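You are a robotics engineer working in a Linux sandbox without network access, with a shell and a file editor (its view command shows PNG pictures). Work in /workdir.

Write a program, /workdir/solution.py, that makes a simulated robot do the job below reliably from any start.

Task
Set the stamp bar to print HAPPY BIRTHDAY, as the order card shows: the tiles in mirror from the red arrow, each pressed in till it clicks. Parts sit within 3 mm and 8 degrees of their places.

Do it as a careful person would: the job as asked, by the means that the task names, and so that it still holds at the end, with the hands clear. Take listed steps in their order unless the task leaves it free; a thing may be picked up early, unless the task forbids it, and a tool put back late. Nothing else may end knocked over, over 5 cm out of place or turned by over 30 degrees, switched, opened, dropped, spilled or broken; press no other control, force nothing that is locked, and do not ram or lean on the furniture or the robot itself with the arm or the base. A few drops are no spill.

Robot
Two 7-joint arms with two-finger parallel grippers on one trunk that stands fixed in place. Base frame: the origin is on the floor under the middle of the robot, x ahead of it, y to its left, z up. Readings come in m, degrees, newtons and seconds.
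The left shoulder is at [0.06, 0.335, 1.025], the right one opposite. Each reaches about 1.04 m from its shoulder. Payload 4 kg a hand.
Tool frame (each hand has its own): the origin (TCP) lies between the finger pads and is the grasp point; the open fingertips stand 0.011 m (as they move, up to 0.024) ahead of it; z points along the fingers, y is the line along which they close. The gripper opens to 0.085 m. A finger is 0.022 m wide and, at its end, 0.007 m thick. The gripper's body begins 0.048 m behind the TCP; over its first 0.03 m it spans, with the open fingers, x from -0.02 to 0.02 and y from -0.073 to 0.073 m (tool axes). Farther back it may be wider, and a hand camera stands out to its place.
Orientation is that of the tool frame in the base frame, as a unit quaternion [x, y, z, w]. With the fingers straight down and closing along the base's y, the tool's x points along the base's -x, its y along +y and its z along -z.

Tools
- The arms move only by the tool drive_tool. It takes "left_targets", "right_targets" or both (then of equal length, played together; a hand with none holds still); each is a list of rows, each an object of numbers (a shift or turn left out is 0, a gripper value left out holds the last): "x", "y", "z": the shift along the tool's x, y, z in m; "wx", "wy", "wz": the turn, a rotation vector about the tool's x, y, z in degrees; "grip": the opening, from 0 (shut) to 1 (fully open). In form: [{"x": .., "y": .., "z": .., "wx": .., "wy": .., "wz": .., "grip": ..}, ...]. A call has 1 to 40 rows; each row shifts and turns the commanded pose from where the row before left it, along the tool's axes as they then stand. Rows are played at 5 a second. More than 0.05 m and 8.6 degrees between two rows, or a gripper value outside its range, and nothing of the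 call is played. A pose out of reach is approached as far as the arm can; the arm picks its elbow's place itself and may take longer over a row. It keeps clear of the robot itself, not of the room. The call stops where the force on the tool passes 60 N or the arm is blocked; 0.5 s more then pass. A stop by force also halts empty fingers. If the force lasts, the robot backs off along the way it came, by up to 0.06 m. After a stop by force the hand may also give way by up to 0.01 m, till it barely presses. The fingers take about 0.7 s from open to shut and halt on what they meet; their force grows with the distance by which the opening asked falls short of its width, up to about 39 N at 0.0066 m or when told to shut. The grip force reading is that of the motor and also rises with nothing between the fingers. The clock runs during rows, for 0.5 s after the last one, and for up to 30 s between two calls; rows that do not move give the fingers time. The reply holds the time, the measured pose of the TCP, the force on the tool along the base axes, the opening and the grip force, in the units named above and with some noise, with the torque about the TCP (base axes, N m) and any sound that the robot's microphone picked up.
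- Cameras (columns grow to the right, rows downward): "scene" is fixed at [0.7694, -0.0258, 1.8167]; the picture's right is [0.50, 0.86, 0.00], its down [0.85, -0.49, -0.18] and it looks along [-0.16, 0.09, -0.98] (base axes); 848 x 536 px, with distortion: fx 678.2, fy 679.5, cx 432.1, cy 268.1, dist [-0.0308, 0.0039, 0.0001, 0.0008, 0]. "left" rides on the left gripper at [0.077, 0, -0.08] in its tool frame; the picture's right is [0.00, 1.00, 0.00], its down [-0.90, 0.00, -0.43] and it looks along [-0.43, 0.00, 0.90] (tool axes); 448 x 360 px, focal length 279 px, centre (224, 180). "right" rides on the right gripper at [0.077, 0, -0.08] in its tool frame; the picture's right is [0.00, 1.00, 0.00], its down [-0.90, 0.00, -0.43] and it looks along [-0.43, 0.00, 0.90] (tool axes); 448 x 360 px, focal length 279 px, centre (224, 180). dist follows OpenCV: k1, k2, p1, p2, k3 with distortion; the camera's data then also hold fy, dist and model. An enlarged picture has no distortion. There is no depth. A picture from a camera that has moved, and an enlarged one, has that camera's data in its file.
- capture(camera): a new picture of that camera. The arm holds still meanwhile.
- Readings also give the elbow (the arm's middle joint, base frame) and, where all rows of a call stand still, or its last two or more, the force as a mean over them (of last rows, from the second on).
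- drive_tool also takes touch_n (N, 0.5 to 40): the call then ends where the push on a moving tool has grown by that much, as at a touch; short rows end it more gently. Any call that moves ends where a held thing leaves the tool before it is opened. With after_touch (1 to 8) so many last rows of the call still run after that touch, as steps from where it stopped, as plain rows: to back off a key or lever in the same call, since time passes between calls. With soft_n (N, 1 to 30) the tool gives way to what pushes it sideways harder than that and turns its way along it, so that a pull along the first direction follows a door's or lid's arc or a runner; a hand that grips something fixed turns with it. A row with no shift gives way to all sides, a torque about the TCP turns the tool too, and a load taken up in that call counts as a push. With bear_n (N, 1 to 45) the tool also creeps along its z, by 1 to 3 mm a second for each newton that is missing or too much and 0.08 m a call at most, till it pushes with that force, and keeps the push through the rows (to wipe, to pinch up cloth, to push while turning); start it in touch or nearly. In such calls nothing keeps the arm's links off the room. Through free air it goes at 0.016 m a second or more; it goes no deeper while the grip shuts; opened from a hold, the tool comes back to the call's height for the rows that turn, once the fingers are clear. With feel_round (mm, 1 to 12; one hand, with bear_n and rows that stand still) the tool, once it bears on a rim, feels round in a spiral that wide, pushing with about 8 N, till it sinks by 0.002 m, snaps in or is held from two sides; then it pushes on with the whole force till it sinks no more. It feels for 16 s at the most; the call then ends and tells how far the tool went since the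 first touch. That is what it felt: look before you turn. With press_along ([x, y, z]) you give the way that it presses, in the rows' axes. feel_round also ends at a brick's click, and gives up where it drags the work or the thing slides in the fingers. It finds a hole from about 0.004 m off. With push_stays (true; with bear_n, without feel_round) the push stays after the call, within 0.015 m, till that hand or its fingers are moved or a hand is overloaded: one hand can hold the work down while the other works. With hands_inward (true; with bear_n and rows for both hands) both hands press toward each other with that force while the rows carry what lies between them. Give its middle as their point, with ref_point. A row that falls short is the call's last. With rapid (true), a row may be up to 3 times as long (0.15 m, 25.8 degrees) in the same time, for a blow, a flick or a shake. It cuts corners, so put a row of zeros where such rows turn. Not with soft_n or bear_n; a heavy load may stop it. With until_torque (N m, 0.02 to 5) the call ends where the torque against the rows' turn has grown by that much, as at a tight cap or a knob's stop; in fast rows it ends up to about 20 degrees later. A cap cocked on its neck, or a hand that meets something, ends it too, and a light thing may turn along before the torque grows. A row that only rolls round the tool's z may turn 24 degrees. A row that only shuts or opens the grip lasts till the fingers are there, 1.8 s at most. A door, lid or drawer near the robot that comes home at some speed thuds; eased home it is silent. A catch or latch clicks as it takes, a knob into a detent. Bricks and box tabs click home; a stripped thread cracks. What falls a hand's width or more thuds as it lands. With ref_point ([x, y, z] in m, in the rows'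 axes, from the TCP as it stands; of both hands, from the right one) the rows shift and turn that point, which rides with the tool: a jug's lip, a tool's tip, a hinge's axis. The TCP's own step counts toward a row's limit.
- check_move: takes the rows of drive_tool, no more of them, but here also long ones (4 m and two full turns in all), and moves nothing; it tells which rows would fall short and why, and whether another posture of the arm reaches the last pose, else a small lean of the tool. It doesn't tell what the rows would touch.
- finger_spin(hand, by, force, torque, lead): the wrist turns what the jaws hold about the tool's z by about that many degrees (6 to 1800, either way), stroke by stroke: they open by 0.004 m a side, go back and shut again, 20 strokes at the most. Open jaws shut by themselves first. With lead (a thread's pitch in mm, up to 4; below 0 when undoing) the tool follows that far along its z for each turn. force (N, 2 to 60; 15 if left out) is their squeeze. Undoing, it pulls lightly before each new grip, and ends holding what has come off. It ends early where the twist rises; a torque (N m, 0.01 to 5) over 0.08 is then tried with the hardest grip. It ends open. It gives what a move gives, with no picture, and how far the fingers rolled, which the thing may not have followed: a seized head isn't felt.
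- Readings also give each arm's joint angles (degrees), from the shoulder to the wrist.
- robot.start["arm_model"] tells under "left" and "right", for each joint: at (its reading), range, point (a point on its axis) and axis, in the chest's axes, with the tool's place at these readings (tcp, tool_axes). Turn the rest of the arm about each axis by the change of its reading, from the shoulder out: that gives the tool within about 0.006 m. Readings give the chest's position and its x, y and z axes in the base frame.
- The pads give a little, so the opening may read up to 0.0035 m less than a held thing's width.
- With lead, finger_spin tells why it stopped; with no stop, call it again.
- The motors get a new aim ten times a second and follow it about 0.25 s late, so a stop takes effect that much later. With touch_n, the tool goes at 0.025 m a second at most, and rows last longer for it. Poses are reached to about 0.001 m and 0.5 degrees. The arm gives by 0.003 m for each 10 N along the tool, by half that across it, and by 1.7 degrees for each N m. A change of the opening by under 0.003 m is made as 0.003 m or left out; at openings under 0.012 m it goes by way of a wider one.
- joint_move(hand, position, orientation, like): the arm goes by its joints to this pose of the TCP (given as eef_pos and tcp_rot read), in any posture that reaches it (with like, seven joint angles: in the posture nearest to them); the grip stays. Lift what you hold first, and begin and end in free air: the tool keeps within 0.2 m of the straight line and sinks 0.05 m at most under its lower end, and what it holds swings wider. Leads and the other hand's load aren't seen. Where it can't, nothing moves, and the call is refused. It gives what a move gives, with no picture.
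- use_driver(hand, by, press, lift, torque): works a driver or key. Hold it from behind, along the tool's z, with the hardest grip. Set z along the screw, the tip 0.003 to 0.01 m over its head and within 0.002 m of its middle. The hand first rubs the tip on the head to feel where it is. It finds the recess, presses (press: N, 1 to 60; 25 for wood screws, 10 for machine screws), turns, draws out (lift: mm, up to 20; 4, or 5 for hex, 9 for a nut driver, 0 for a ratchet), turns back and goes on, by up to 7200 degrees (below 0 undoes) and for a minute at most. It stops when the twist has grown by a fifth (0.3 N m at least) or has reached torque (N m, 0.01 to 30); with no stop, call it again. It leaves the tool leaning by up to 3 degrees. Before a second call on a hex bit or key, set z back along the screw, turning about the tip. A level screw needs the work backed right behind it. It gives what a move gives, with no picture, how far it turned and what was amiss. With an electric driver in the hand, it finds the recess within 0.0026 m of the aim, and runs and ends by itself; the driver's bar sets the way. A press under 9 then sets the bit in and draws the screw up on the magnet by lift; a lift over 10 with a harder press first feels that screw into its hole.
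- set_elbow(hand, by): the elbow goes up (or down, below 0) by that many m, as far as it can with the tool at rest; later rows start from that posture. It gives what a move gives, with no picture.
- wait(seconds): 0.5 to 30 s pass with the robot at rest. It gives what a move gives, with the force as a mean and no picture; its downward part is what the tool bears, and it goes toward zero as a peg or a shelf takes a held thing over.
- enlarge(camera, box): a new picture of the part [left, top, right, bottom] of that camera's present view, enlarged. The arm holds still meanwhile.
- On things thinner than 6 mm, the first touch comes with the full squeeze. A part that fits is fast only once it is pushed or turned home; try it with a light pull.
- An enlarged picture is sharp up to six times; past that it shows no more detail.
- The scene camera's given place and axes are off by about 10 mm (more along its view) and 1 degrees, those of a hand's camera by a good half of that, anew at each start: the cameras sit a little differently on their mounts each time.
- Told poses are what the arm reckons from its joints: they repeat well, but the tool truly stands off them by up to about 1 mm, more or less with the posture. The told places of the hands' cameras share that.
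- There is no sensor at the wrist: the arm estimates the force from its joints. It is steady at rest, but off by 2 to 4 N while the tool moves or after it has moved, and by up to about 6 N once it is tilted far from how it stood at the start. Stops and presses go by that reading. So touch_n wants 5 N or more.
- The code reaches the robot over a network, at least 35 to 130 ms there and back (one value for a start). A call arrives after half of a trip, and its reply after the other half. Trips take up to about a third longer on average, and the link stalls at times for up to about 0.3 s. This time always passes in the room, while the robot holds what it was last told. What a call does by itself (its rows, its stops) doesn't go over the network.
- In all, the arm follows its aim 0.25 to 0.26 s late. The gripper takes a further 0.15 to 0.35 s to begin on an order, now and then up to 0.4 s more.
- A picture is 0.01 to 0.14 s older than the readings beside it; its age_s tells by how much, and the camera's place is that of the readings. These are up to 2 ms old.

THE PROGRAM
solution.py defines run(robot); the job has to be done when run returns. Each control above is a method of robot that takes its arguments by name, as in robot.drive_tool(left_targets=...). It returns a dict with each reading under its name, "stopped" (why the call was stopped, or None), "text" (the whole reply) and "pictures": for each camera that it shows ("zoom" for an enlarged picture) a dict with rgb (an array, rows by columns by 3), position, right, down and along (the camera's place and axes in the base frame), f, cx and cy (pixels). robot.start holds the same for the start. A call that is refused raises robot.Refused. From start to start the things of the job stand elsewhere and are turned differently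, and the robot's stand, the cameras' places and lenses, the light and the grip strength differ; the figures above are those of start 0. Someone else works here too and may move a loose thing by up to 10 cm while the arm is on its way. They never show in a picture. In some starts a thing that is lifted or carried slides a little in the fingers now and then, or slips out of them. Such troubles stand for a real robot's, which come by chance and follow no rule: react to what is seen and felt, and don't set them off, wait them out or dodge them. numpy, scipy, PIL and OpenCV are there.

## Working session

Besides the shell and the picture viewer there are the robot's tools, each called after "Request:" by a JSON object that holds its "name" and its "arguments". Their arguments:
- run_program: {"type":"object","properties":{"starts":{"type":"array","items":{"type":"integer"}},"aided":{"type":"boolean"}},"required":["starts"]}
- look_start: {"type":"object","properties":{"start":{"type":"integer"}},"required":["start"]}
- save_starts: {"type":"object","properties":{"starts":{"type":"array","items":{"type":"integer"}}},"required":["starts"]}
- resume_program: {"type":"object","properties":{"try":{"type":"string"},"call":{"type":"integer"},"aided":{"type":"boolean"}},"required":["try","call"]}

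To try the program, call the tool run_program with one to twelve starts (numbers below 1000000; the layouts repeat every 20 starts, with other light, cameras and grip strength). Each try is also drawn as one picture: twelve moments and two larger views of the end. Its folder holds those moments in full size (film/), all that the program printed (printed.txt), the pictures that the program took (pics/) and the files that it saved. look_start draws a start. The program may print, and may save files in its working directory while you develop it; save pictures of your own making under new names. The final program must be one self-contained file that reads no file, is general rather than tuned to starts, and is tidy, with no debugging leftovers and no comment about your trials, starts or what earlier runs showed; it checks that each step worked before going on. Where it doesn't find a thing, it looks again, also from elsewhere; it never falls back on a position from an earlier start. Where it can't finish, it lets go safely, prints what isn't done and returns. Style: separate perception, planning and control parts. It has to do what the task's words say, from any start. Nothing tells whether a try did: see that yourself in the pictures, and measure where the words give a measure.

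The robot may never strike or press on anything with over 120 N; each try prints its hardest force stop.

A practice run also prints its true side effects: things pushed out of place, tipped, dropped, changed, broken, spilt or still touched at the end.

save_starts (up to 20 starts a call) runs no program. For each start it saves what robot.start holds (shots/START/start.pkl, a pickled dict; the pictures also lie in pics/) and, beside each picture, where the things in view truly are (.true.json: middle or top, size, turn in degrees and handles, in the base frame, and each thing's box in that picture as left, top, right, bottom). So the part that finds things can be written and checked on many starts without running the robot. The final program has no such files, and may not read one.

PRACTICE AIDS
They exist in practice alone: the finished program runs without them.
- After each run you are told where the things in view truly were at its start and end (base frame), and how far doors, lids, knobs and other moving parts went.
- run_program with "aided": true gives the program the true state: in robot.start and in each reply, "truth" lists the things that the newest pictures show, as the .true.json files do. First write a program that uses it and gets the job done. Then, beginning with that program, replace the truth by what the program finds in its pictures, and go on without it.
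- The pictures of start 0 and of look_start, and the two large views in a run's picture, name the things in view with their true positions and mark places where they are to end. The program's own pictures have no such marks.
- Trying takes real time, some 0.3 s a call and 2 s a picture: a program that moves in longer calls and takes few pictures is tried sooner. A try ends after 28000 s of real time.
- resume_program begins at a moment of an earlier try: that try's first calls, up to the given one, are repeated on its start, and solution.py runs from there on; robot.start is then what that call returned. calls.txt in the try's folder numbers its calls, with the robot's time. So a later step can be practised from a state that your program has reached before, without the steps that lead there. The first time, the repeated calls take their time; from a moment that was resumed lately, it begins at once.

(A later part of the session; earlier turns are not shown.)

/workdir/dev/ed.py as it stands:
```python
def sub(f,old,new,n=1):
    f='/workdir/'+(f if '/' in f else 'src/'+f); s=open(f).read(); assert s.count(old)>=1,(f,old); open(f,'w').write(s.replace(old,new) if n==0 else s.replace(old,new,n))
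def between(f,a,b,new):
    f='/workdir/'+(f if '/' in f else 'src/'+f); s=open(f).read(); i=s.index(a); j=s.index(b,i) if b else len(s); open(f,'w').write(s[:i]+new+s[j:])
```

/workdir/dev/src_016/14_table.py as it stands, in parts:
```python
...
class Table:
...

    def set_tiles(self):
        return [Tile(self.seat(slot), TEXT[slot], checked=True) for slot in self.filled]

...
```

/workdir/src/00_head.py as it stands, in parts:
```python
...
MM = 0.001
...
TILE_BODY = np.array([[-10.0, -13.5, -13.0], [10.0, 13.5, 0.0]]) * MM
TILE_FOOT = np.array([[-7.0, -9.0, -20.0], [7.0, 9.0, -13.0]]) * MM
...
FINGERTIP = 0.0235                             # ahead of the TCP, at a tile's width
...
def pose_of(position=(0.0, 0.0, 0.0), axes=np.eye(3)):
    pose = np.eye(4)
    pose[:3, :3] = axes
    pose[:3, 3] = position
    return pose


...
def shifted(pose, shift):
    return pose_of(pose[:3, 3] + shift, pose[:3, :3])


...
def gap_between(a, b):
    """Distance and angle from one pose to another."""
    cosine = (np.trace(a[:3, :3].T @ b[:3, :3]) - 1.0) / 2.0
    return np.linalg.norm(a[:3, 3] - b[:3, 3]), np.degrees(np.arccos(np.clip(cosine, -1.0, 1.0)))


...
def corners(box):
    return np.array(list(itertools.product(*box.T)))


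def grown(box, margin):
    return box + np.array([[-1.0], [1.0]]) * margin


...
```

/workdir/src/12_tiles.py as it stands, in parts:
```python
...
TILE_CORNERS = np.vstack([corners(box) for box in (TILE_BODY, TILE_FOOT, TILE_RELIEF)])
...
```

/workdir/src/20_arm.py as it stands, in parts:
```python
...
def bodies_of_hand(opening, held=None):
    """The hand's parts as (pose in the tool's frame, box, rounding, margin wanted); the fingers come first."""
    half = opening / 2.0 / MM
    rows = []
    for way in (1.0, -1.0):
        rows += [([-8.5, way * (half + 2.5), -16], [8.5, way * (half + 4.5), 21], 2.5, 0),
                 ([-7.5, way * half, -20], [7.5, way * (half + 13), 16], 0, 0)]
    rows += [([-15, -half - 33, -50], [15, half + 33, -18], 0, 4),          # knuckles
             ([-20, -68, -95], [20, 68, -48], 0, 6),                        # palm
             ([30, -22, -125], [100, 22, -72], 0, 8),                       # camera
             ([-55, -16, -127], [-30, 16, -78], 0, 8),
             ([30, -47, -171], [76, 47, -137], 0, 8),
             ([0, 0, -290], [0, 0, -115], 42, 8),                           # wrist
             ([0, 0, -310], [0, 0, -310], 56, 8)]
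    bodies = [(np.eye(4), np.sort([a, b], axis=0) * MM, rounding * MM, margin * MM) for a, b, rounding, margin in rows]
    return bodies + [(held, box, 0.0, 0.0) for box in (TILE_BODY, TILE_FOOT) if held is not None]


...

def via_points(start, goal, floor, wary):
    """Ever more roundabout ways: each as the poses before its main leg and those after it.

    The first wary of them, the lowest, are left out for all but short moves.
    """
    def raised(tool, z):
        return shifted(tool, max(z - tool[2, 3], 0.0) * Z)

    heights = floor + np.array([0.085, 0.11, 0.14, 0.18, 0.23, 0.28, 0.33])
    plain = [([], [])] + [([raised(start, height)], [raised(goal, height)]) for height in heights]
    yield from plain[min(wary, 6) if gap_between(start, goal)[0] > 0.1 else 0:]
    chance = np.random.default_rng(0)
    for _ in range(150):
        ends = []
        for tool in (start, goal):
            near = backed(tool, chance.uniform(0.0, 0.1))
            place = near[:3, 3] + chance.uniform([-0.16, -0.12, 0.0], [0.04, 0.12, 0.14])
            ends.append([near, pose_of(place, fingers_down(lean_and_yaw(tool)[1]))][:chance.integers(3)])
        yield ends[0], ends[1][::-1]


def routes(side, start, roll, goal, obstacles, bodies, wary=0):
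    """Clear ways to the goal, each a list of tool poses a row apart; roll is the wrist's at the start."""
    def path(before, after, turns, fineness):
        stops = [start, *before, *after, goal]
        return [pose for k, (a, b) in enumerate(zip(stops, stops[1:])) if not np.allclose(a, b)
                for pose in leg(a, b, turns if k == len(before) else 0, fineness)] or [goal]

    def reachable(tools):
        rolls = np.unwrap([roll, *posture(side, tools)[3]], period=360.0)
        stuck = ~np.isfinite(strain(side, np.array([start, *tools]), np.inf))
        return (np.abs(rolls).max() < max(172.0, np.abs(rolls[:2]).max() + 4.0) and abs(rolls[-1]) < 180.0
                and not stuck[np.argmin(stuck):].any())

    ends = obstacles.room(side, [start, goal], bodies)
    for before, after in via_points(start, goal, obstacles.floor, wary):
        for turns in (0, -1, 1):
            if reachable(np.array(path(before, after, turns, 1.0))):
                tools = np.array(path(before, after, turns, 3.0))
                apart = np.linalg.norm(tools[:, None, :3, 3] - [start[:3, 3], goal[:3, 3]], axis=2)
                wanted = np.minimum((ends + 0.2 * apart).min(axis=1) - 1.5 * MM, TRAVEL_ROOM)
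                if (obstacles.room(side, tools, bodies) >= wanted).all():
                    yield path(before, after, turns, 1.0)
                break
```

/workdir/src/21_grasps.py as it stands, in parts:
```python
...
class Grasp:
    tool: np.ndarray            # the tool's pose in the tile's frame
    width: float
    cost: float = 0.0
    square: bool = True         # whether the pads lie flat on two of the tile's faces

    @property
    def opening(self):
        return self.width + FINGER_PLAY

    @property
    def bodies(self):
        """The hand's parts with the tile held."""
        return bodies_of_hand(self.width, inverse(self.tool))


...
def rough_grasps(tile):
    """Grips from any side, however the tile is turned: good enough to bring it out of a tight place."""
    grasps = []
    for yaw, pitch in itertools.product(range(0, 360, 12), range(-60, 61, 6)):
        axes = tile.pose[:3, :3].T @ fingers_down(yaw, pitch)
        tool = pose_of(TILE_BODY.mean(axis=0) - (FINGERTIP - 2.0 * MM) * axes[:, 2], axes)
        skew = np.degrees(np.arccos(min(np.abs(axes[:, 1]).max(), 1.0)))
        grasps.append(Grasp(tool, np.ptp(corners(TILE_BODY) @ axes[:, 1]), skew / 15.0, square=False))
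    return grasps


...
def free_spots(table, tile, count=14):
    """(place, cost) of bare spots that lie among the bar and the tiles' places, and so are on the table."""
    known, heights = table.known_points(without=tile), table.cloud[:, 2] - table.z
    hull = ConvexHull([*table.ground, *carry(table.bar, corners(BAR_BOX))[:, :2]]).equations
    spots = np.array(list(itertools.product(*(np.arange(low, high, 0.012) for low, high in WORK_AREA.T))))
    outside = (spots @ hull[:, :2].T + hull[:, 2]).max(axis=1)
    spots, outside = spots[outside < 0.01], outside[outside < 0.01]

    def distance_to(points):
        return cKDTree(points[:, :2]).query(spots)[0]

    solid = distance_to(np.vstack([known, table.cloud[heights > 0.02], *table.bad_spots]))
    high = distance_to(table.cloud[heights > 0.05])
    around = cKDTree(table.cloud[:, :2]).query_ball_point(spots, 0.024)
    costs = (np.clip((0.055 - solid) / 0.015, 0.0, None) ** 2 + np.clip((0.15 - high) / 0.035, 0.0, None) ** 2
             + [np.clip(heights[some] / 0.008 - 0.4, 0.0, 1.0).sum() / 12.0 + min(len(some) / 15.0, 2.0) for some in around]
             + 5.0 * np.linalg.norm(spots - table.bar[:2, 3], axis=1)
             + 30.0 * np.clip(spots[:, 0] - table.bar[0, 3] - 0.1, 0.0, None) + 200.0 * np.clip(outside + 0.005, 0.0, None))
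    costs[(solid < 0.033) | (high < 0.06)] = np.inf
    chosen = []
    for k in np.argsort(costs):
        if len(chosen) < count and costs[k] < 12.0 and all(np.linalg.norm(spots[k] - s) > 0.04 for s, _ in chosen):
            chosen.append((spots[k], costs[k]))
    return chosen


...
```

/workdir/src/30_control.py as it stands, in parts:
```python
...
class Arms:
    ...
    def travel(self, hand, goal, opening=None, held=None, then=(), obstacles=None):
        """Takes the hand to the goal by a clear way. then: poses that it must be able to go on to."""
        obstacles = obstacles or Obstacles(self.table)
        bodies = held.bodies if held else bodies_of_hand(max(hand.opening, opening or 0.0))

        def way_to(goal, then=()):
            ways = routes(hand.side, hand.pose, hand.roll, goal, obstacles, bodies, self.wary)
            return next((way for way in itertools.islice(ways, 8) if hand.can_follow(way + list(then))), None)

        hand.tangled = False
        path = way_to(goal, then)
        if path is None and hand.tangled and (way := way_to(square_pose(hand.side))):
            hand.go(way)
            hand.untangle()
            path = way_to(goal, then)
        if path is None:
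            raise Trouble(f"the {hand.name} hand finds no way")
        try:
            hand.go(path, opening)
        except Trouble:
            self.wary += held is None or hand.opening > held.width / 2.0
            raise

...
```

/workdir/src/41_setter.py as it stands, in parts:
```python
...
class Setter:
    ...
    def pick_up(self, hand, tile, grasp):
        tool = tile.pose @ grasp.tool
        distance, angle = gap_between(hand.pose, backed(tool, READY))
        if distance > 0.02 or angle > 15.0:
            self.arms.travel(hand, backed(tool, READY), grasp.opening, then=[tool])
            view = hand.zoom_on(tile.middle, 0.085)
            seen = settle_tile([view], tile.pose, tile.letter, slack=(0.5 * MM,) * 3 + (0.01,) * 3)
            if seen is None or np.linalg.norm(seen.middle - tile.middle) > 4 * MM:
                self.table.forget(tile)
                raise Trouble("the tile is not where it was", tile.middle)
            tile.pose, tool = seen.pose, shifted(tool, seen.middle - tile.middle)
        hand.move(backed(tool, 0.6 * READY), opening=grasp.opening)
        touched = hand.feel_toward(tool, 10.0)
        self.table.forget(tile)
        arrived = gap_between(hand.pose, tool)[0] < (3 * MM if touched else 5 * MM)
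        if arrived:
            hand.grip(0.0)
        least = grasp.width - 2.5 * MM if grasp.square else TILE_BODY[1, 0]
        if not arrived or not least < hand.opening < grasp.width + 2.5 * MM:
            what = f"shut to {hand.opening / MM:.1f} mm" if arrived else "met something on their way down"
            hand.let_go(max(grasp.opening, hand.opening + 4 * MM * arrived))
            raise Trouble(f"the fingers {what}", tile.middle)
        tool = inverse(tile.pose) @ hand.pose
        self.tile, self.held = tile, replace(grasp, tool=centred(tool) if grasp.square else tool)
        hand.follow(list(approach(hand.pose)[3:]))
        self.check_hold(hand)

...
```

```bash
cd /workdir && cat src/40_scout.py
```

```text
# =============================================================================
# The job: finding things
# =============================================================================

STATIONS = [(0.34, 0.40, 10), (0.34, 0.16, 10), (0.52, 0.16, 30),       # x, y and pitch of the left hand
            (0.70, 0.16, 25), (0.70, 0.40, 25), (0.52, 0.40, 30)]
CALIBRATION_LOOKS = [(180, 0.25), (100, 0.23), (270, 0.25), (330, 0.3), (30, 0.3),      # yaw and distance
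                     (225, 0.3), (135, 0.3), (80, 0.3), (290, 0.32)]
AGREEING_LOOKS = 4
SECOND_LOOKS = [([-0.06, 0.0, -0.035], 0.0), ([-0.035, 0.055, -0.035], 1.0),    # shift of the tool, and its cost
                ([-0.035, -0.055, -0.035], 1.0), ([-0.06, 0.0, -0.09], 1.5),
                ([0.0, 0.0, -0.1], 4.0), ([0.03, 0.0, -0.02], 6.0)]


def overviews(scans):
    return [view for view, _ in scans if abs(view.eye[1]) < 0.3]


class Scout:
    """Takes the cameras round, and keeps what is known of the table up to date."""

    def __init__(self, arms, table):
        self.arms, self.table = arms, table
        self.outlooks = self.all_outlooks()

    # ---- the first survey

    def survey(self):
        arms, table = self.arms, self.table
        arms.move_both([pose_of([*hand.pose[:2, 3], SURVEY_Z], hand.pose[:3, :3]) for hand in arms.hands])
        arms.rest_both(unwind=True)
        for hand in arms.hands:
            hand.place_lens()
        scans = []
        for shift in (0.0, 0.04, -0.02):
            latest = self.scan(shift)
            scans += latest
            table.cloud = with_tall_things_filled_in(merge_scans(scans, 0.012), table.z)
            table.bar = find_bar(overviews(latest), table.z - BAR_BOX[0, 2])
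            if table.bar is not None and self.calibrate_both():
                break
        else:
            raise Trouble("the stamp bar is nowhere to be seen well enough")
        table.z = table.bar[2, 3] + BAR_BOX[0, 2] - 0.5 * MM
        table.cloud = with_tall_things_filled_in(merge_scans(scans, 0.005), table.z)
        for bar in [table.bar, *(find_bar([view], table.bar[2, 3]) for view in overviews(scans))]:
            if bar is not None:
                table.cloud = table.cloud[box_distance(BAR_BOX, carry(inverse(bar), table.cloud)) > 14 * MM]
        self.find_tiles(scans)

    def scan(self, shift):
        """Both hands pass over the table; returns their stereo scans, the left hand's and the right's in turn."""
        hands, scans = self.arms.hands, []
        for x, y, pitch in STATIONS:
            triplets = [[] for _ in hands]
            for ahead, aside in ((0.0, 0.05), (0.045 if x < 0.6 else -0.045, 0.0), (0.0, 0.0)):
                self.arms.move_both([pose_of([x + ahead + shift, side * (y + aside + shift), SURVEY_Z],
                                             fingers_down(180.0, pitch)) for side in SIDES])
                for hand, views in zip(hands, triplets):
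                    views.append(hand.view())
            scans += [(view, stereo_points(view, partners)) for *partners, view in triplets]
        for k, hand in enumerate(hands):
            hand.camera.learn_cast([view for view, _ in scans[k::2]])
        self.arms.rest_both()
        return scans

    def calibrate_both(self):
        """Calibrates the cameras, a second time if the hands disagree on the bar; tells whether it could."""
        try:
            for _ in range(2):
                left, right = (self.calibrate(self.arms.use(side)) for side in SIDES)
                if np.linalg.norm(left[:2, 3] - right[:2, 3]) < 3 * MM:
                    break
            return True
        except Trouble as trouble:
            print(f"calibrating: {trouble}")
            return False
        finally:
            self.arms.rest()

    def calibrate(self, hand):
        """Finds how the hand's camera really sits, from looks at the bar and a touch on its top; returns the bar.

        If these do not agree, the bar may have been moved meanwhile: it is found anew, and all is done again.
        """
        for last_try in (False, False, True):
            sightings = self.look_round_bar(hand)
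            enough = len(sightings) >= (2 if last_try else AGREEING_LOOKS)
            top = self.touch_bar(hand, sightings) if enough else None
            if top is not None or (enough and last_try):
                self.table.bar = fit_mount(hand.camera, sightings, self.table.bar, top)
                return self.table.bar
            hand.camera.mount = np.eye(4)
            self.find_bar_again(hand)
        raise Trouble(f"the {hand.name} camera does not see the bar well enough")

    def look_round_bar(self, hand):
        """Sightings of the bar from several sides that agree, once the camera's mount and the bar are fitted to them."""
        bar, sightings = self.table.bar, []
        for yaw, distance in CALIBRATION_LOOKS:
            with contextlib.suppress(Trouble):
                self.arms.look_at(hand, carry(bar, SLOT_X[3:11, None] * X), [hand.side * yaw], distance)
                if sighting := sight_bar(hand.view(), bar):
                    sightings = agreeing(hand.camera, sightings + [sighting], bar)
                    bar = fit_mount(hand.camera, sightings, bar)
            if len(sightings) == AGREEING_LOOKS:
                break
        self.table.bar = bar
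        return sightings

    def touch_bar(self, hand, sightings):
        """A point of the bar's top, felt with the fingertips on its two rails. Adds a close sighting."""
        bar, width, obstacles = self.table.bar, 2.0 * TILE_BODY[1, 1], Obstacles(self.table)
        tools = [bar @ pose_of([x, 0.0, FINGERTIP], fingers_down(yaw)) for x in SLOT_X[2:-2] for yaw in (0.0, 180.0)]
        tool = min(tools, key=lambda tool: effort(hand.side, tool) + np.linalg.norm(tool[:3, 3] - bar[:3, 3])
                   + abs(posture(hand.side, tool)[3] - hand.roll) / 300.0
                   + crowding(hand.side, [backed(tool, 0.025)], width, obstacles))
        self.arms.travel(hand, backed(tool, 0.025), opening=width, then=[tool])
        pose, found, share = fit_bar([hand.view()], bar)
        if share < 0.72 or gap_between(pose, bar)[0] > 6 * MM:
            return None
        sightings += found
        touched = hand.feel_toward(backed(tool, -0.02), 6.0)
        top = carry(hand.pose, FINGERTIP * Z)
        hand.move(backed(tool, READY))
        return top if touched else None

    def find_tiles(self, scans):
        """Goes back to where the scans were taken, for a closer look at each raised pink spot."""
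        hands, table, looked = self.arms.hands, self.table, np.zeros((0, 3))
        for pair in reversed(list(zip(scans[::2], scans[1::2]))):
            spots = [table.unexplained(pink_spots(view, table.z)) for view, _ in pair]
            spots = [np.reshape([spot for spot in own if not table.shows_flat(spot)], (-1, 3)) for own in spots]
            spots = [own[(np.linalg.norm(own[:, None] - looked, axis=2) < 0.03).sum(axis=1) < 2] for own in spots]
            if any(map(len, spots)):
                self.arms.move_both([view.told @ inverse(hand.lens) for hand, (view, _) in zip(hands, pair)])
                for hand, own in zip(hands, spots):
                    for place, _, tiles in self.read_spots(hand, own):
                        looked = np.vstack([looked, place])
                        for tile in tiles:
                            if table.tile_at(tile.middle) or not table.shows_flat(tile.middle):
                                table.note_tile(tile)
        self.arms.rest_both()

    # ---- looking again

    def read_spots(self, hand, spots):
        """Enlarges the spots one by one: (place, view, the tiles in it that are news)."""
        table, left = self.table, self.table.unexplained(spots)
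        while len(left):
            place = left[np.linalg.norm(left - left[0], axis=1) < 0.03].mean(axis=0)
            view = hand.zoom_on(place, 0.10)
            yield place, view, [tile for tile in tiles_in(view, table.z) if table.is_news(tile)]
            left = table.unexplained(left[1:][np.linalg.norm(left[1:] - place, axis=1) > 0.025])

    def look_over(self, place, yaws, distance=0.27):
        """Notes the tiles round a place, as seen at one of the yaws (of the left hand; the right's in mirror).

        The card's print can pass for tiles in one view, so what is new has to show in a second view too.
        """
        table, busy = self.table, self.arms.busy
        place = np.append(place[:2], table.z + 0.015)
        hand = self.arms.use(busy.side if busy and busy.side * place[1] > -0.1 else np.copysign(1.0, place[1]))
        self.arms.look_at(hand, [place], [hand.side * yaw for yaw in yaws], distance)
        spots = np.vstack([place, pink_spots(hand.view(), table.z)])
        news = [entry for entry in self.read_spots(hand, spots[np.linalg.norm(spots - place, axis=1) < 0.17]) if entry[2]]
        if news:
            self.arms.step_aside(hand, np.mean([spot for spot, _, _ in news], axis=0))
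        for _, view, guesses in news:
            if guesses := [tile for tile in guesses if table.is_news(tile)]:
                second = hand.zoom_on(np.mean([tile.middle for tile in guesses], axis=0), 0.10)
                for tile in triangulated([view, second], guesses, table.z):
                    table.note_tile(tile)

    def all_outlooks(self):
        """Places all over the table with the yaws to look at them from, round after round."""
        for yaws in itertools.cycle([(0, 20, 340), (100, 80), (270, 250), (180, 200)]):
            for k, y in enumerate((0.48, 0.28, 0.09, -0.09, -0.28, -0.48)):
                for x in (0.38, 0.58, 0.78)[::(-1) ** k]:
                    yield np.array([x, y]), yaws

    def search(self, found, places, looks):
        """Looks round the places from all sides, then further afield, until found() or for so many looks."""
        nearby = [(place, yaws) for place in places for yaws in ((180, 160, 200), (0, 30, 330), (90, 110), (270, 250))]
        for place, yaws in itertools.islice(itertools.chain(nearby, self.outlooks), looks):
            try:
                self.look_over(place, yaws)
            except Trouble:
                continue
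            if found():
                return True
        return False

    def examine(self, hand, tile, grasp):
        """Looks at the tile from two sides, ending ready to take it; returns it as it is now known."""
        table, obstacles = self.table, Obstacles(self.table)
        ready = backed(tile.pose @ grasp.tool, READY)
        asides = [(ready @ pose_of(shift), cost) for shift, cost in SECOND_LOOKS]
        aside, _ = min(asides, key=lambda entry: entry[1] + strain(hand.side, entry[0])
                       + crowding(hand.side, [entry[0]], grasp.opening, obstacles)
                       + blindness(entry[0], tile.middle, obstacles))
        self.arms.travel(hand, aside, grasp.opening, obstacles=obstacles)
        first = hand.zoom_on(tile.middle, 0.095)
        guesses = tiles_in(first, table.z)
        self.arms.travel(hand, ready, then=[tile.pose @ grasp.tool], obstacles=obstacles)
        second = hand.zoom_on(tile.middle, 0.085)
        found = triangulated([first, second], guesses, table.z)
        if not any(np.linalg.norm(t.middle - tile.middle) < 0.016 for t in found):
            found = triangulated([first, second], found + [tile] + tiles_in(second, table.z), table.z)
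        table.forget(tile)
        for other in found:
            table.note_tile(other)
        seen = table.tile_at(tile.middle)
        if seen is None:
            table.phantoms.append(tile)
            raise Trouble("the tile is not where it was", tile.middle)
        return seen

    def follow_bar(self, view, confirm=False):
        """Corrects the bar's pose by a close view; tells whether the bar is about where it was."""
        table = self.table
        for along in (0.0, -5 * MM, 5 * MM):
            pose, found, share = fit_bar([view], table.bar @ pose_of(along * X), table.filled, slack=LEVEL_SLACK)
            if share > 0.72 and (not confirm or bar_confirmed(view, pose, table.filled, found)):
                table.bar = pose
                return True
        return False

    def find_bar_again(self, hand, held=None):
        """Finds the bar after it has been moved."""
        table = self.table
        for yaw in (180, 100, 270, 20):
            try:
                self.arms.look_at(hand, carry(table.bar, SLOT_X[3:8, None] * X), [hand.side * yaw], 0.33, held)
            except Trouble:
                continue
            wide = hand.view()
            if held:
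                wide.hide_tile(hand.pose @ inverse(held.tool))
            bar = self.bar_by_letters(hand, wide) if table.filled else find_bar([wide], table.bar[2, 3])
            if bar is not None:
                table.bar = bar
                table.tiles = [t for t in table.tiles if not any(table.sits_in(t, slot) for slot in table.filled)]
                return
        raise Trouble("the stamp bar is not where it was")

    def bar_by_letters(self, hand, wide):
        table = self.table
        spots, first = pink_spots(wide, table.z + 0.014), table.seat(min(table.filled))[:3, 3]
        spots = spots[np.argsort(np.linalg.norm(spots - first, axis=1))]
        for _ in range(8):
            if not len(spots):
                break
            close = hand.zoom_on(spots[0], 0.11)
            bar = bar_from_tiles(wide, close, tiles_in(close, table.z + 0.012), table.filled, table.bar[2, 3])
            if bar is not None:
                return bar
            spots = spots[np.linalg.norm(spots - spots[0], axis=1) > 0.035]
        return None

    def proofread(self):
        """For each filled slot, how far its tile stands over its seat; None where the right letter is not seen."""
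        table, heights = self.table, dict.fromkeys(self.table.filled)
        for yaws in ((180, 160, 200), (90, 270), (0, 30, 330)):
            for group in np.array_split(np.arange(len(TEXT)), 2):
                slots = [slot for slot in group if slot in heights and heights[slot] is None]
                if slots:
                    heights.update(self.read_slots(slots, yaws))
        return heights

    def read_slots(self, slots, yaws):
        table, heights = self.table, {}
        middle = np.mean([table.seat(slot)[:3, 3] for slot in slots], axis=0)
        hand = self.arms.busy or self.arms.use(np.copysign(1.0, middle[1]))
        try:
            self.arms.look_at(hand, [middle], [hand.side * yaw for yaw in yaws], 0.2, slant=50.0)
            if not self.follow_bar(hand.view(), confirm=True):
                self.find_bar_again(hand)
                return heights
        except Trouble:
            return heights
        for some in np.array_split(slots, -(-len(slots) // 4)):
            view = hand.zoom_on(np.mean([table.seat(slot)[:3, 3] for slot in some], axis=0), 0.11)
            self.follow_bar(view)
            heights.update({int(slot): height_in_slot(view, table.seat(slot), TEXT[slot]) for slot in some})
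        return heights
```

View /workdir/dev/m.png

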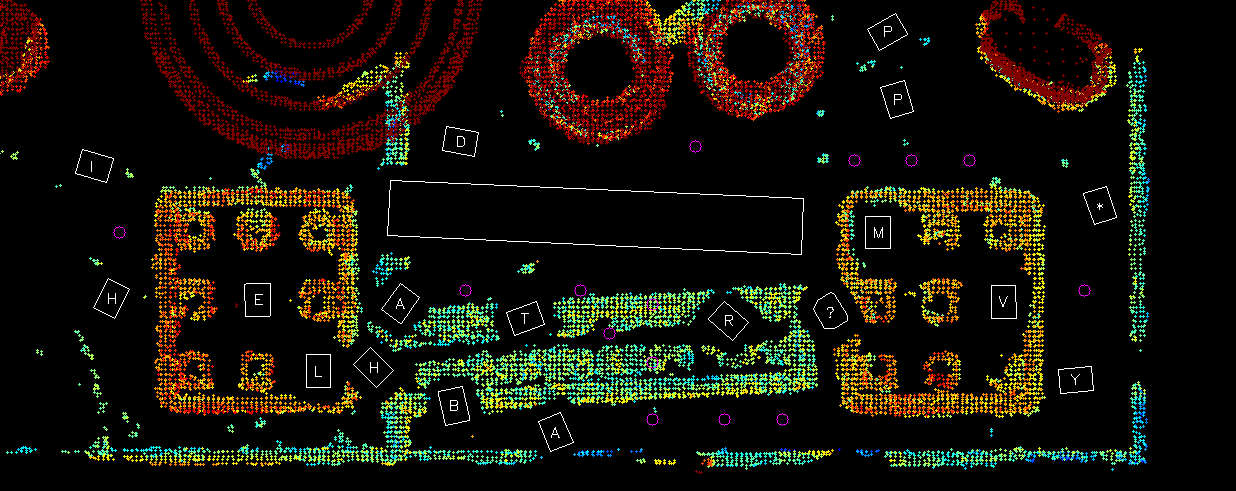

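```bash
cd /workdir && cat dev/t.py | head -60; grep -n "TILE_CORNERS" src/*.py | head; cat dev/x4.py | head -150; cat dev/restore.py
```

```text
exec(open('/workdir/dev/lib.py').read())
T=table_of('runs/019_start29/state.pkl'); print(np.percentile((T.cloud[:,2]-T.z)*1000,[0,1,10,30,50]))
S=free_spots(T,None); T2=copy.copy(T); T2.z-=.02
cv2.imwrite('dev/m.png',map_of(T2,lo=(.44,-.45),hi=(.85,.58),px=1200,zmax=.045,marks=[s for s,_ in S]))
src/12_tiles.py:229:TILE_CORNERS = np.vstack([corners(box) for box in (TILE_BODY, TILE_FOOT, TILE_RELIEF)])
src/12_tiles.py:233:    return carry(pose, TILE_CORNERS)[:, 2].min()
src/12_tiles.py:382:            hull = cv2.convexHull(np.round(view.project(carry(tile.pose, TILE_CORNERS)) * self.shrink).astype(np.int32))
# ---- dev tracing
def _yaw(p): return round(float(np.degrees(np.arctan2(p[1,0],p[0,0]))))
def _t(t): return f'{t.letter}:{t.quality:.2f}{t.middle.round(3)}y{_yaw(t.pose)}t{t.tilt:.0f}' if t else None
def _g(g):
    p=inverse(g.tool); return f'{(p[:3,3]*1000).round(1)} p{np.degrees(np.arctan2(p[0,2],-p[2,2])):.0f} w{g.width*1000:.0f}'
def _wrap(cls,name,before=None,after=None):
    f=getattr(cls,name) if cls else globals()[name]
    def g(*a,**k):
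        if before: before(*a,**k)
        c=time.process_time(); r=f(*a,**k)
        if after: after(r,time.process_time()-c,*a,**k)
        return r
    setattr(cls,name,g) if cls else globals().__setitem__(name,g)
_R=[None]; _t0=time.time()
def _dump(s,name):
    T=s.table; pickle.dump(dict(bar=T.bar,z=T.z,cloud=T.cloud,filled=set(T.filled),tiles=[(x.pose,x.letter,x.quality) for x in T.tiles],cams=[(h.camera.mount,h.camera.cast) for h in s.arms.hands],n=_R[0].n),open(name,'wb'))
def _surveyed(r,c,s):
    _dump(s,'state.pkl'); log('SURVEY call',_R[0].n,'real',round(time.time()-_t0),'cpu',round(c),'bar',s.table.bar[:3,3],_yaw(s.table.bar),len(s.table.tiles),' '.join(map(_t,s.table.tiles)))
    for h in s.arms.hands: log(' lens',((h.lens[:3,3]-LENS_PLACE)*1000).round(1),'mount',(h.camera.mount[:3,3]*1000).round(1),np.degrees(rotation_vector(h.camera.mount[:3,:3])).round(2),h.camera.cast)
_wrap(Scout,'survey',after=_surveyed)
_wrap(Scout,'look_round_bar',after=lambda r,c,s,h:log(' looked round',h.name,len(r),_R[0].n))
_wrap(Scout,'calibrate',after=lambda r,c,s,h,*v:log(' calibrated',h.name,s.table.bar[:3,3],np.degrees(s.table.bar[:2,2]).round(2)))
_wrap(Setter,'advance',before=lambda s,slot,looks:log('ADVANCE',slot,TEXT[slot],'call',_R[0].n))
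_wrap(Setter,'plan',after=lambda p,c,s,t,slot,**k:log(' plan',_t(t),p and f'side {p.side:.0f} cost {p.cost:.1f} {"slot" if p.goal.slot is not None else "PARK "+str(p.goal.pose[:2,3].round(3))} {_g(p.grasp) if p.grasp.square else "ROUGH"} tilt {tilt_of(t.pose@p.grasp.tool):.0f}/{tilt_of(p.goal.place(s.table)@p.grasp.tool):.0f}',f'cpu {c:.1f}'))
_wrap(Scout,'examine',after=lambda r,c,*a:log(' examined',_t(r),'call',_R[0].n))
_wrap(Setter,'pick_up',after=lambda r,c,s,h,*a:log(' picked',_g(s.held),h.opening))
_wrap(None,'grasp_seen',after=lambda r,c,*a:log('  in hand',_R[0].n,'NOT SEEN' if r is None else _g(Grasp(r,0))))
_B=[None]
_wrap(Scout,'follow_bar',before=lambda s,*a,**k:_B.__setitem__(0,s.table.bar),after=lambda r,c,s,*a,**k:log('  bar',_R[0].n,((inverse(_B[0])@s.table.bar)[:3,3]*1000).round(1) if r else 'NOT SEEN'))
_S=[None]
def _height(h): 
    s=_S[0]
    return s.held and min(((inverse(s.table.seat(k))@h.pose@inverse(s.held.tool))[:3,3]*1000 for k in range(14)),key=np.linalg.norm).round(1)
_wrap(Hand,'follow',after=lambda r,c,h,path,*a,**k:k.get('touch_n',0)>=13 and log('  wriggle' if k['touch_n']==13 else '  press',_R[0].n,_height(h),'clicks',h.clicks))
_wrap(Setter,'put_down',after=lambda r,c,s,h,g:log(' put down',_t(s.table.tiles[-1]) if r else 'NOT DONE'))
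_wrap(Hand,'untangle',after=lambda r,c,h:log(' UNTANGLE',_R[0].n))
_wrap(Setter,'press_home',before=lambda *a:log(' PRESS HOME'))
_wrap(Scout,'find_bar_again',before=lambda *a:log(' FIND BAR AGAIN'))
_wrap(Scout,'look_over',after=lambda r,c,s,place,yaws,*a:log(' looked over',np.round(place,3),yaws,'call',_R[0].n,''.join(t.letter or '?' for t in s.table.tiles)))
_wrap(Scout,'proofread',after=lambda r,c,s:log('PROOF',_R[0].n,{k:v if v is None else round(float(v)*1000,1) for k,v in r.items()}))
_wrap(Setter,'__init__',after=lambda r,c,s,robot:_S.__setitem__(0,s))
_wrap(Setter,'recover',before=lambda s,place:_dump(s,f'state{_R[0].n}.pkl'))
def print(*a):
    import sys
    e=sys.exc_info()[1]
    if e is not None and not isinstance(e,Trouble): log('EXC',traceback.format_exc())
    log('PRINT',*a,'call',_R[0].n); builtins.print(*a)
_run=run
def run(robot):
    _R[0]=Rec(robot)
    try: _run(_R[0])
    except _Late: log('PRINT TOO LONG'); builtins.print('dev: too long')
    except Exception: log(traceback.format_exc()); raise
    finally: log('END real',round(time.time()-_t0),'cpu',round(time.process_time()))
def restore(setter,path):
    d=pickle.load(open(path,'rb')); T=setter.table
    T.bar,T.z,T.cloud,T.filled=d['bar'],d['z'],d['cloud'],set(d['filled'])
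    for h,(m,c) in zip(setter.arms.hands,d['cams']): h.camera.mount,h.camera.cast=m,c
    for p,l,q in d['tiles']: T.note_tile(Tile(p,l,q))
    return T
def setter_for(robot):
    robot.start=dict(robot.start); robot.start['pictures']={h:robot.enlarge(camera=h,box=[0,0,448,360])['pictures']['zoom'] for h in HANDS}
    return Setter(robot)
```

```bash
cd /workdir && cat > dev/e.py <<'EOF'
exec(open('/workdir/dev/ed.py').read())
sub('20_arm.py','''    return bodies + [(held, box, 0.0, 0.0) for box in (TILE_BODY, TILE_FOOT) if held is not None]''',
'''    return bodies + [(held, box, 0.0, -8 * MM) for box in (TILE_BODY, TILE_FOOT) if held is not None]''')
between('20_arm.py','def via_points(','    chance = np.random','''def via_points(start, goal, floor, wary, areas):
    """Ever more roundabout ways: each as the poses before its main leg and those after it.

    The first ways have their main leg, in which the hand turns, low over one of the areas.
    The wary lowest heights are left out for all but short moves.
    """
    def by_way_of(tool, z, area):
        raised = shifted(tool, max(z - tool[2, 3], 0.0) * Z)
        return [raised, pose_of([*np.clip(tool[:2, 3], *area), raised[2, 3]], tool[:3, :3])]

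    distance, angle = gap_between(start, goal)
    heights = floor + np.array([0.0, 0.085, 0.11, 0.14, 0.18, 0.23, 0.28, 0.33])[min(wary, 6) * int(distance > 0.1):]
    preferred = itertools.product(areas if distance > 0.05 or angle > 30.0 else [], heights[:3])
    for area, z in [*preferred, *itertools.product([(-np.inf, np.inf)], heights)]:
        yield by_way_of(start, z, area), by_way_of(goal, z, area)[::-1]
''')
sub('20_arm.py','def routes(side, start, roll, goal, obstacles, bodies, wary=0):','def routes(side, start, roll, goal, obstacles, bodies, wary=0, areas=()):')
sub('20_arm.py','via_points(start, goal, obstacles.floor, wary):','via_points(start, goal, obstacles.floor, wary, areas):')
sub('14_table.py','''    def set_tiles(self):''','''    def inland(self, leeway=0.0):
        """The area round the bar, as (low corner, high corner), where a dropped tile has no edge to bounce over."""
        return grown(self.bar[:2, 3] + [[-0.02, -0.25], [0.12, 0.25]], leeway)

    def set_tiles(self):''')
sub('30_control.py','''        def way_to(goal, then=()):
            ways = routes(hand.side, hand.pose, hand.roll, goal, obstacles, bodies, self.wary)
            return next((way for way in itertools.islice(ways, 8) if''','''        areas = [self.table.inland(leeway) for leeway in (0.0, 0.05) if held]

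        def way_to(goal, then=()):
            ways = routes(hand.side, hand.pose, hand.roll, goal, obstacles, bodies, self.wary, areas)
            return next((way for way in itertools.islice(ways, 8 + 2 * len(areas)) if''')
sub('30_control.py','''opening or 0.0))

        areas =''','''opening or 0.0))
        areas =''')
sub('21_grasps.py','''        tool = pose_of(TILE_BODY.mean(axis=0) - (FINGERTIP - 2.0 * MM) * axes[:, 2], axes)
        skew = np.degrees(np.arccos(min(np.abs(axes[:, 1]).max(), 1.0)))
        grasps.append(Grasp(tool, np.ptp(corners(TILE_BODY) @ axes[:, 1]), skew / 15.0, square=False))''',
'''        spread = (TILE_CORNERS - TILE_BODY.mean(axis=0)) @ axes[:, 1]
        offset = [0.0, (spread.min() + spread.max()) / 2.0, 2.0 * MM - FINGERTIP]
        skew = np.degrees(np.arccos(min(np.abs(axes[:, 1]).max(), 1.0)))
        grasps.append(Grasp(pose_of(TILE_BODY.mean(axis=0) + axes @ offset, axes), np.ptp(spread), skew / 15.0, False))''')
sub('41_setter.py','''        least = grasp.width - 2.5 * MM if grasp.square else TILE_BODY[1, 0]
        if not arrived or not least < hand.opening < grasp.width + 2.5 * MM:''',
'''        if not arrived or not grasp.holds_at(hand.opening):''')
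sub('21_grasps.py','''    @property
    def bodies(self):''','''    def holds_at(self, opening):
        """Whether fingers that halt at this opening have the tile as planned."""
        if self.square:
            return abs(opening - self.width) < 2.5 * MM
        return TILE_BODY[1, 0] < opening < self.opening - 3.0 * MM

    @property
    def bodies(self):''')
between('21_grasps.py','    around = cKDTree(table.cloud','    costs[(solid < 0.033)','''    around = cKDTree(table.cloud[:, :2]).query_ball_point(spots, 0.028)
    uneven = [np.clip(heights[some] / 0.008 - 0.4, 0.0, 1.0).sum() / 15.0 + min(len(some) / 12.0, 2.5) for some in around]
    outlying = np.linalg.norm(spots - np.clip(spots, *table.inland(0.04)), axis=1)
    costs = (np.clip((0.055 - solid) / 0.015, 0.0, None) ** 2 + np.clip((0.15 - high) / 0.035, 0.0, None) ** 2
             + uneven + (outlying / 0.06) ** 2 + 5.0 * np.linalg.norm(spots - table.bar[:2, 3], axis=1)
             + 30.0 * np.clip(spots[:, 0] - table.bar[0, 3] - 0.1, 0.0, None) + 200.0 * np.clip(outside + 0.005, 0.0, None))
''')
EOF
python dev/e.py && cat dev/ed.py && sed -n 108,135p src/20_arm.py && cat dev/lib.py | head -80
```

```text
def sub(f,old,new,n=1):
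    f='/workdir/'+(f if '/' in f else 'src/'+f); s=open(f).read(); assert s.count(old)>=1,(f,old); open(f,'w').write(s.replace(old,new) if n==0 else s.replace(old,new,n))
def between(f,a,b,new):
    f='/workdir/'+(f if '/' in f else 'src/'+f); s=open(f).read(); i=s.index(a); j=s.index(b,i) if b else len(s); open(f,'w').write(s[:i]+new+s[j:])
            for s in np.arange(1, count + 1) / count]


def backed(tool, distance):
    return shifted(tool, -distance * tool[:3, 2])


def via_points(start, goal, floor, wary, areas):
    """Ever more roundabout ways: each as the poses before its main leg and those after it.

    The first ways have their main leg, in which the hand turns, low over one of the areas.
    The wary lowest heights are left out for all but short moves.
    """
    def by_way_of(tool, z, area):
        raised = shifted(tool, max(z - tool[2, 3], 0.0) * Z)
        return [raised, pose_of([*np.clip(tool[:2, 3], *area), raised[2, 3]], tool[:3, :3])]

    distance, angle = gap_between(start, goal)
    heights = floor + np.array([0.0, 0.085, 0.11, 0.14, 0.18, 0.23, 0.28, 0.33])[min(wary, 6) * int(distance > 0.1):]
    preferred = itertools.product(areas if distance > 0.05 or angle > 30.0 else [], heights[:3])
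    for area, z in [*preferred, *itertools.product([(-np.inf, np.inf)], heights)]:
        yield by_way_of(start, z, area), by_way_of(goal, z, area)[::-1]
    chance = np.random.default_rng(0)
    for _ in range(150):
        ends = []
        for tool in (start, goal):
            near = backed(tool, chance.uniform(0.0, 0.1))
            place = near[:3, 3] + chance.uniform([-0.16, -0.12, 0.0], [0.04, 0.12, 0.14])
import glob,sys,pickle,time,os
sys.path.insert(0,'/workdir/dev')
from mont import mont
for f in sorted(glob.glob('/workdir/src/*.py')): exec(compile(open(f).read(),f,'exec'))
np.set_printoptions(precision=4,suppress=True,linewidth=170)
def load_survey(path):
    d=pickle.load(open(path,'rb')); cams={h:Camera() for h in HANDS}; V=[]
    for w in d['views']:
        w['rgb']=cv2.imdecode(w['png'],1); v=View(w,cams[w['hand']]); v.tag=w['tag']; v.hand=w['hand']; v.truth=w.get('truth'); V.append(v)
    for h in HANDS: cams[h].learn_cast([v for v in V if v.hand==h and v.tag=='ref'])
    return d,cams,V
def draw(view,items,scale=1):
    im=cv2.resize(np.ascontiguousarray(view.rgb[...,::-1]),None,fx=scale,fy=scale)
    for model,pose,txt in items:
        e=model(carry(inverse(pose),view.eye)).moved(pose)
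        for p,k in zip((view.project(e.points)+.5)*scale-.5,e.kind):
            if abs(p).max()<5000: cv2.circle(im,tuple(np.round(p*16).astype(int)),10,[(0,255,0),(0,255,255),(255,100,0)][k],-1,cv2.LINE_AA,4)
        if txt: cv2.putText(im,txt,tuple(int(x) for x in np.clip(view.project(pose[:3,3])*scale+[-50,-60],14,[300*scale,350*scale])),0,.6,(255,255,0),2)
    return im
def yaw_of(p): return np.degrees(np.arctan2(p[1,0],p[0,0]))
def load_rec(run):
    out=[]
    for f in sorted(glob.glob(run+'/rec*.pkl'),key=lambda f:int(f.split('rec')[-1][:-4])):
        with open(f,'rb') as fh:
            while True:
                try: out.append(pickle.load(fh))
                except EOFError: break
    return out
def decoded(r):
    r=dict(r); r['pictures']={k:{**v,'rgb':cv2.imdecode(v['rgb'],1)} for k,v in r['pictures'].items()}; return r
class Done(BaseException): pass
class Replay:
    class Refused(Exception): pass
    def __init__(s,run,stop=10**9): s.rec=load_rec(run); s.start=decoded(s.rec[0][2]); s.n=0; s.stop=stop
    def __getattr__(s,name):
        def call(**kw):
            if s.n+1>=min(len(s.rec),s.stop+1): raise Done('end')
            if s.rec[s.n+1][0]!=name: raise Done(f'diverged at {s.n+1}: {name} vs {s.rec[s.n+1][0]}')
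            s.n+=1; return decoded(s.rec[s.n][2])
        return call
def views_of(run,cams=None):
    """{call number: View}; fresh cameras unless given"""
    cams=cams or {h:Camera() for h in HANDS}; V={}
    for n,(name,kw,r) in enumerate(load_rec(run)):
        if name=='enlarge':
            v=View(decoded(r)['pictures']['zoom'],cams[kw['camera']]); v.hand=kw['camera']; v.n=n; v.truth=r.get('truth'); v.wide=v.f<300; V[n]=v
    return cams,V
def map_of(T,lo=(.44,-.42),hi=(.88,.58),px=1700,zmax=.03,marks=()):
    im=np.zeros((int((hi[0]-lo[0])*px),int((hi[1]-lo[1])*px),3),np.uint8)
    uv=lambda p:(int((hi[1]-p[1])*px),int((hi[0]-p[0])*px))
    P=T.cloud[T.cloud[:,2]>T.z+.004]; P=P[np.argsort(P[:,2])]
    col=cv2.applyColorMap(np.clip((P[:,2]-T.z)/zmax*255,0,255).astype(np.uint8)[:,None],cv2.COLORMAP_JET)[:,0]
    for p,c in zip(P,col): cv2.circle(im,uv(p),1,tuple(int(x) for x in c),-1)
    for t in T.tiles+T.set_tiles():
        cv2.polylines(im,[cv2.convexHull(np.array([uv(p) for p in carry(t.pose,TILE_CORNERS)]))],True,(255,255,255),1); cv2.putText(im,t.letter or '?',tuple(np.array(uv(t.middle))+[-5,5]),0,.5,(255,255,255),1)
    cv2.polylines(im,[cv2.convexHull(np.array([uv(p) for p in carry(T.bar,corners(BAR_BOX))]))],True,(255,255,255),1)
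    for m in marks: cv2.circle(im,uv(m),6,(255,0,255),1)
    return im
def inhand_cases():
    for f in sorted(glob.glob('/workdir/dev/inhand_*.pkl')):
        for d in pickle.load(open(f,'rb')):
            d['view']=View({**d['pic'],'rgb':cv2.imdecode(d['pic']['rgb'],1)},Camera(d['mount'],d['cast'])); d['view'].blockers=d['blockers']; d['tag']=d['run'][-6:]+f":{d['n']}"; yield d
def gtxt(tool):
    p=inverse(tool); return f'{(p[:3,3]*1000).round(1)} p{np.degrees(np.arctan2(p[0,2],-p[2,2])):.1f}'
def table_of(path):
    d=pickle.load(open(path,'rb')); T=Table(); T.bar,T.z,T.cloud,T.filled=d['bar'],d['z'],d['cloud'],set(d['filled'])
    s=pickle.load(open(os.path.dirname(path)+'/state.pkl','rb')); T.ground=[Tile(p,l,q).middle[:2] for p,l,q in s['tiles'] if Tile(p,l,q).sure]
    for p,l,q in d['tiles']: T.note_tile(Tile(p,l,q))
    return T
def lying(T,xy,axes):
    pose=pose_of([0,0,0],axes); pose=shifted(pose,np.append(xy-carry(pose,TILE_MIDDLE)[:2],T.z-lowest_point(pose))); return pose
def ptxt(p,t,T): return p and f'side {p.side:.0f} cost {p.cost:.1f} {"slot" if p.goal.slot is not None else p.goal.pose[:2,3].round(2)} {gtxt(p.grasp.tool) if p.grasp.square else "ROUGH"} tilt {tilt_of(t.pose@p.grasp.tool):.0f}/{tilt_of(p.goal.place(T)@p.grasp.tool):.0f} goalcost {p.goal.cost:.1f}'
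```

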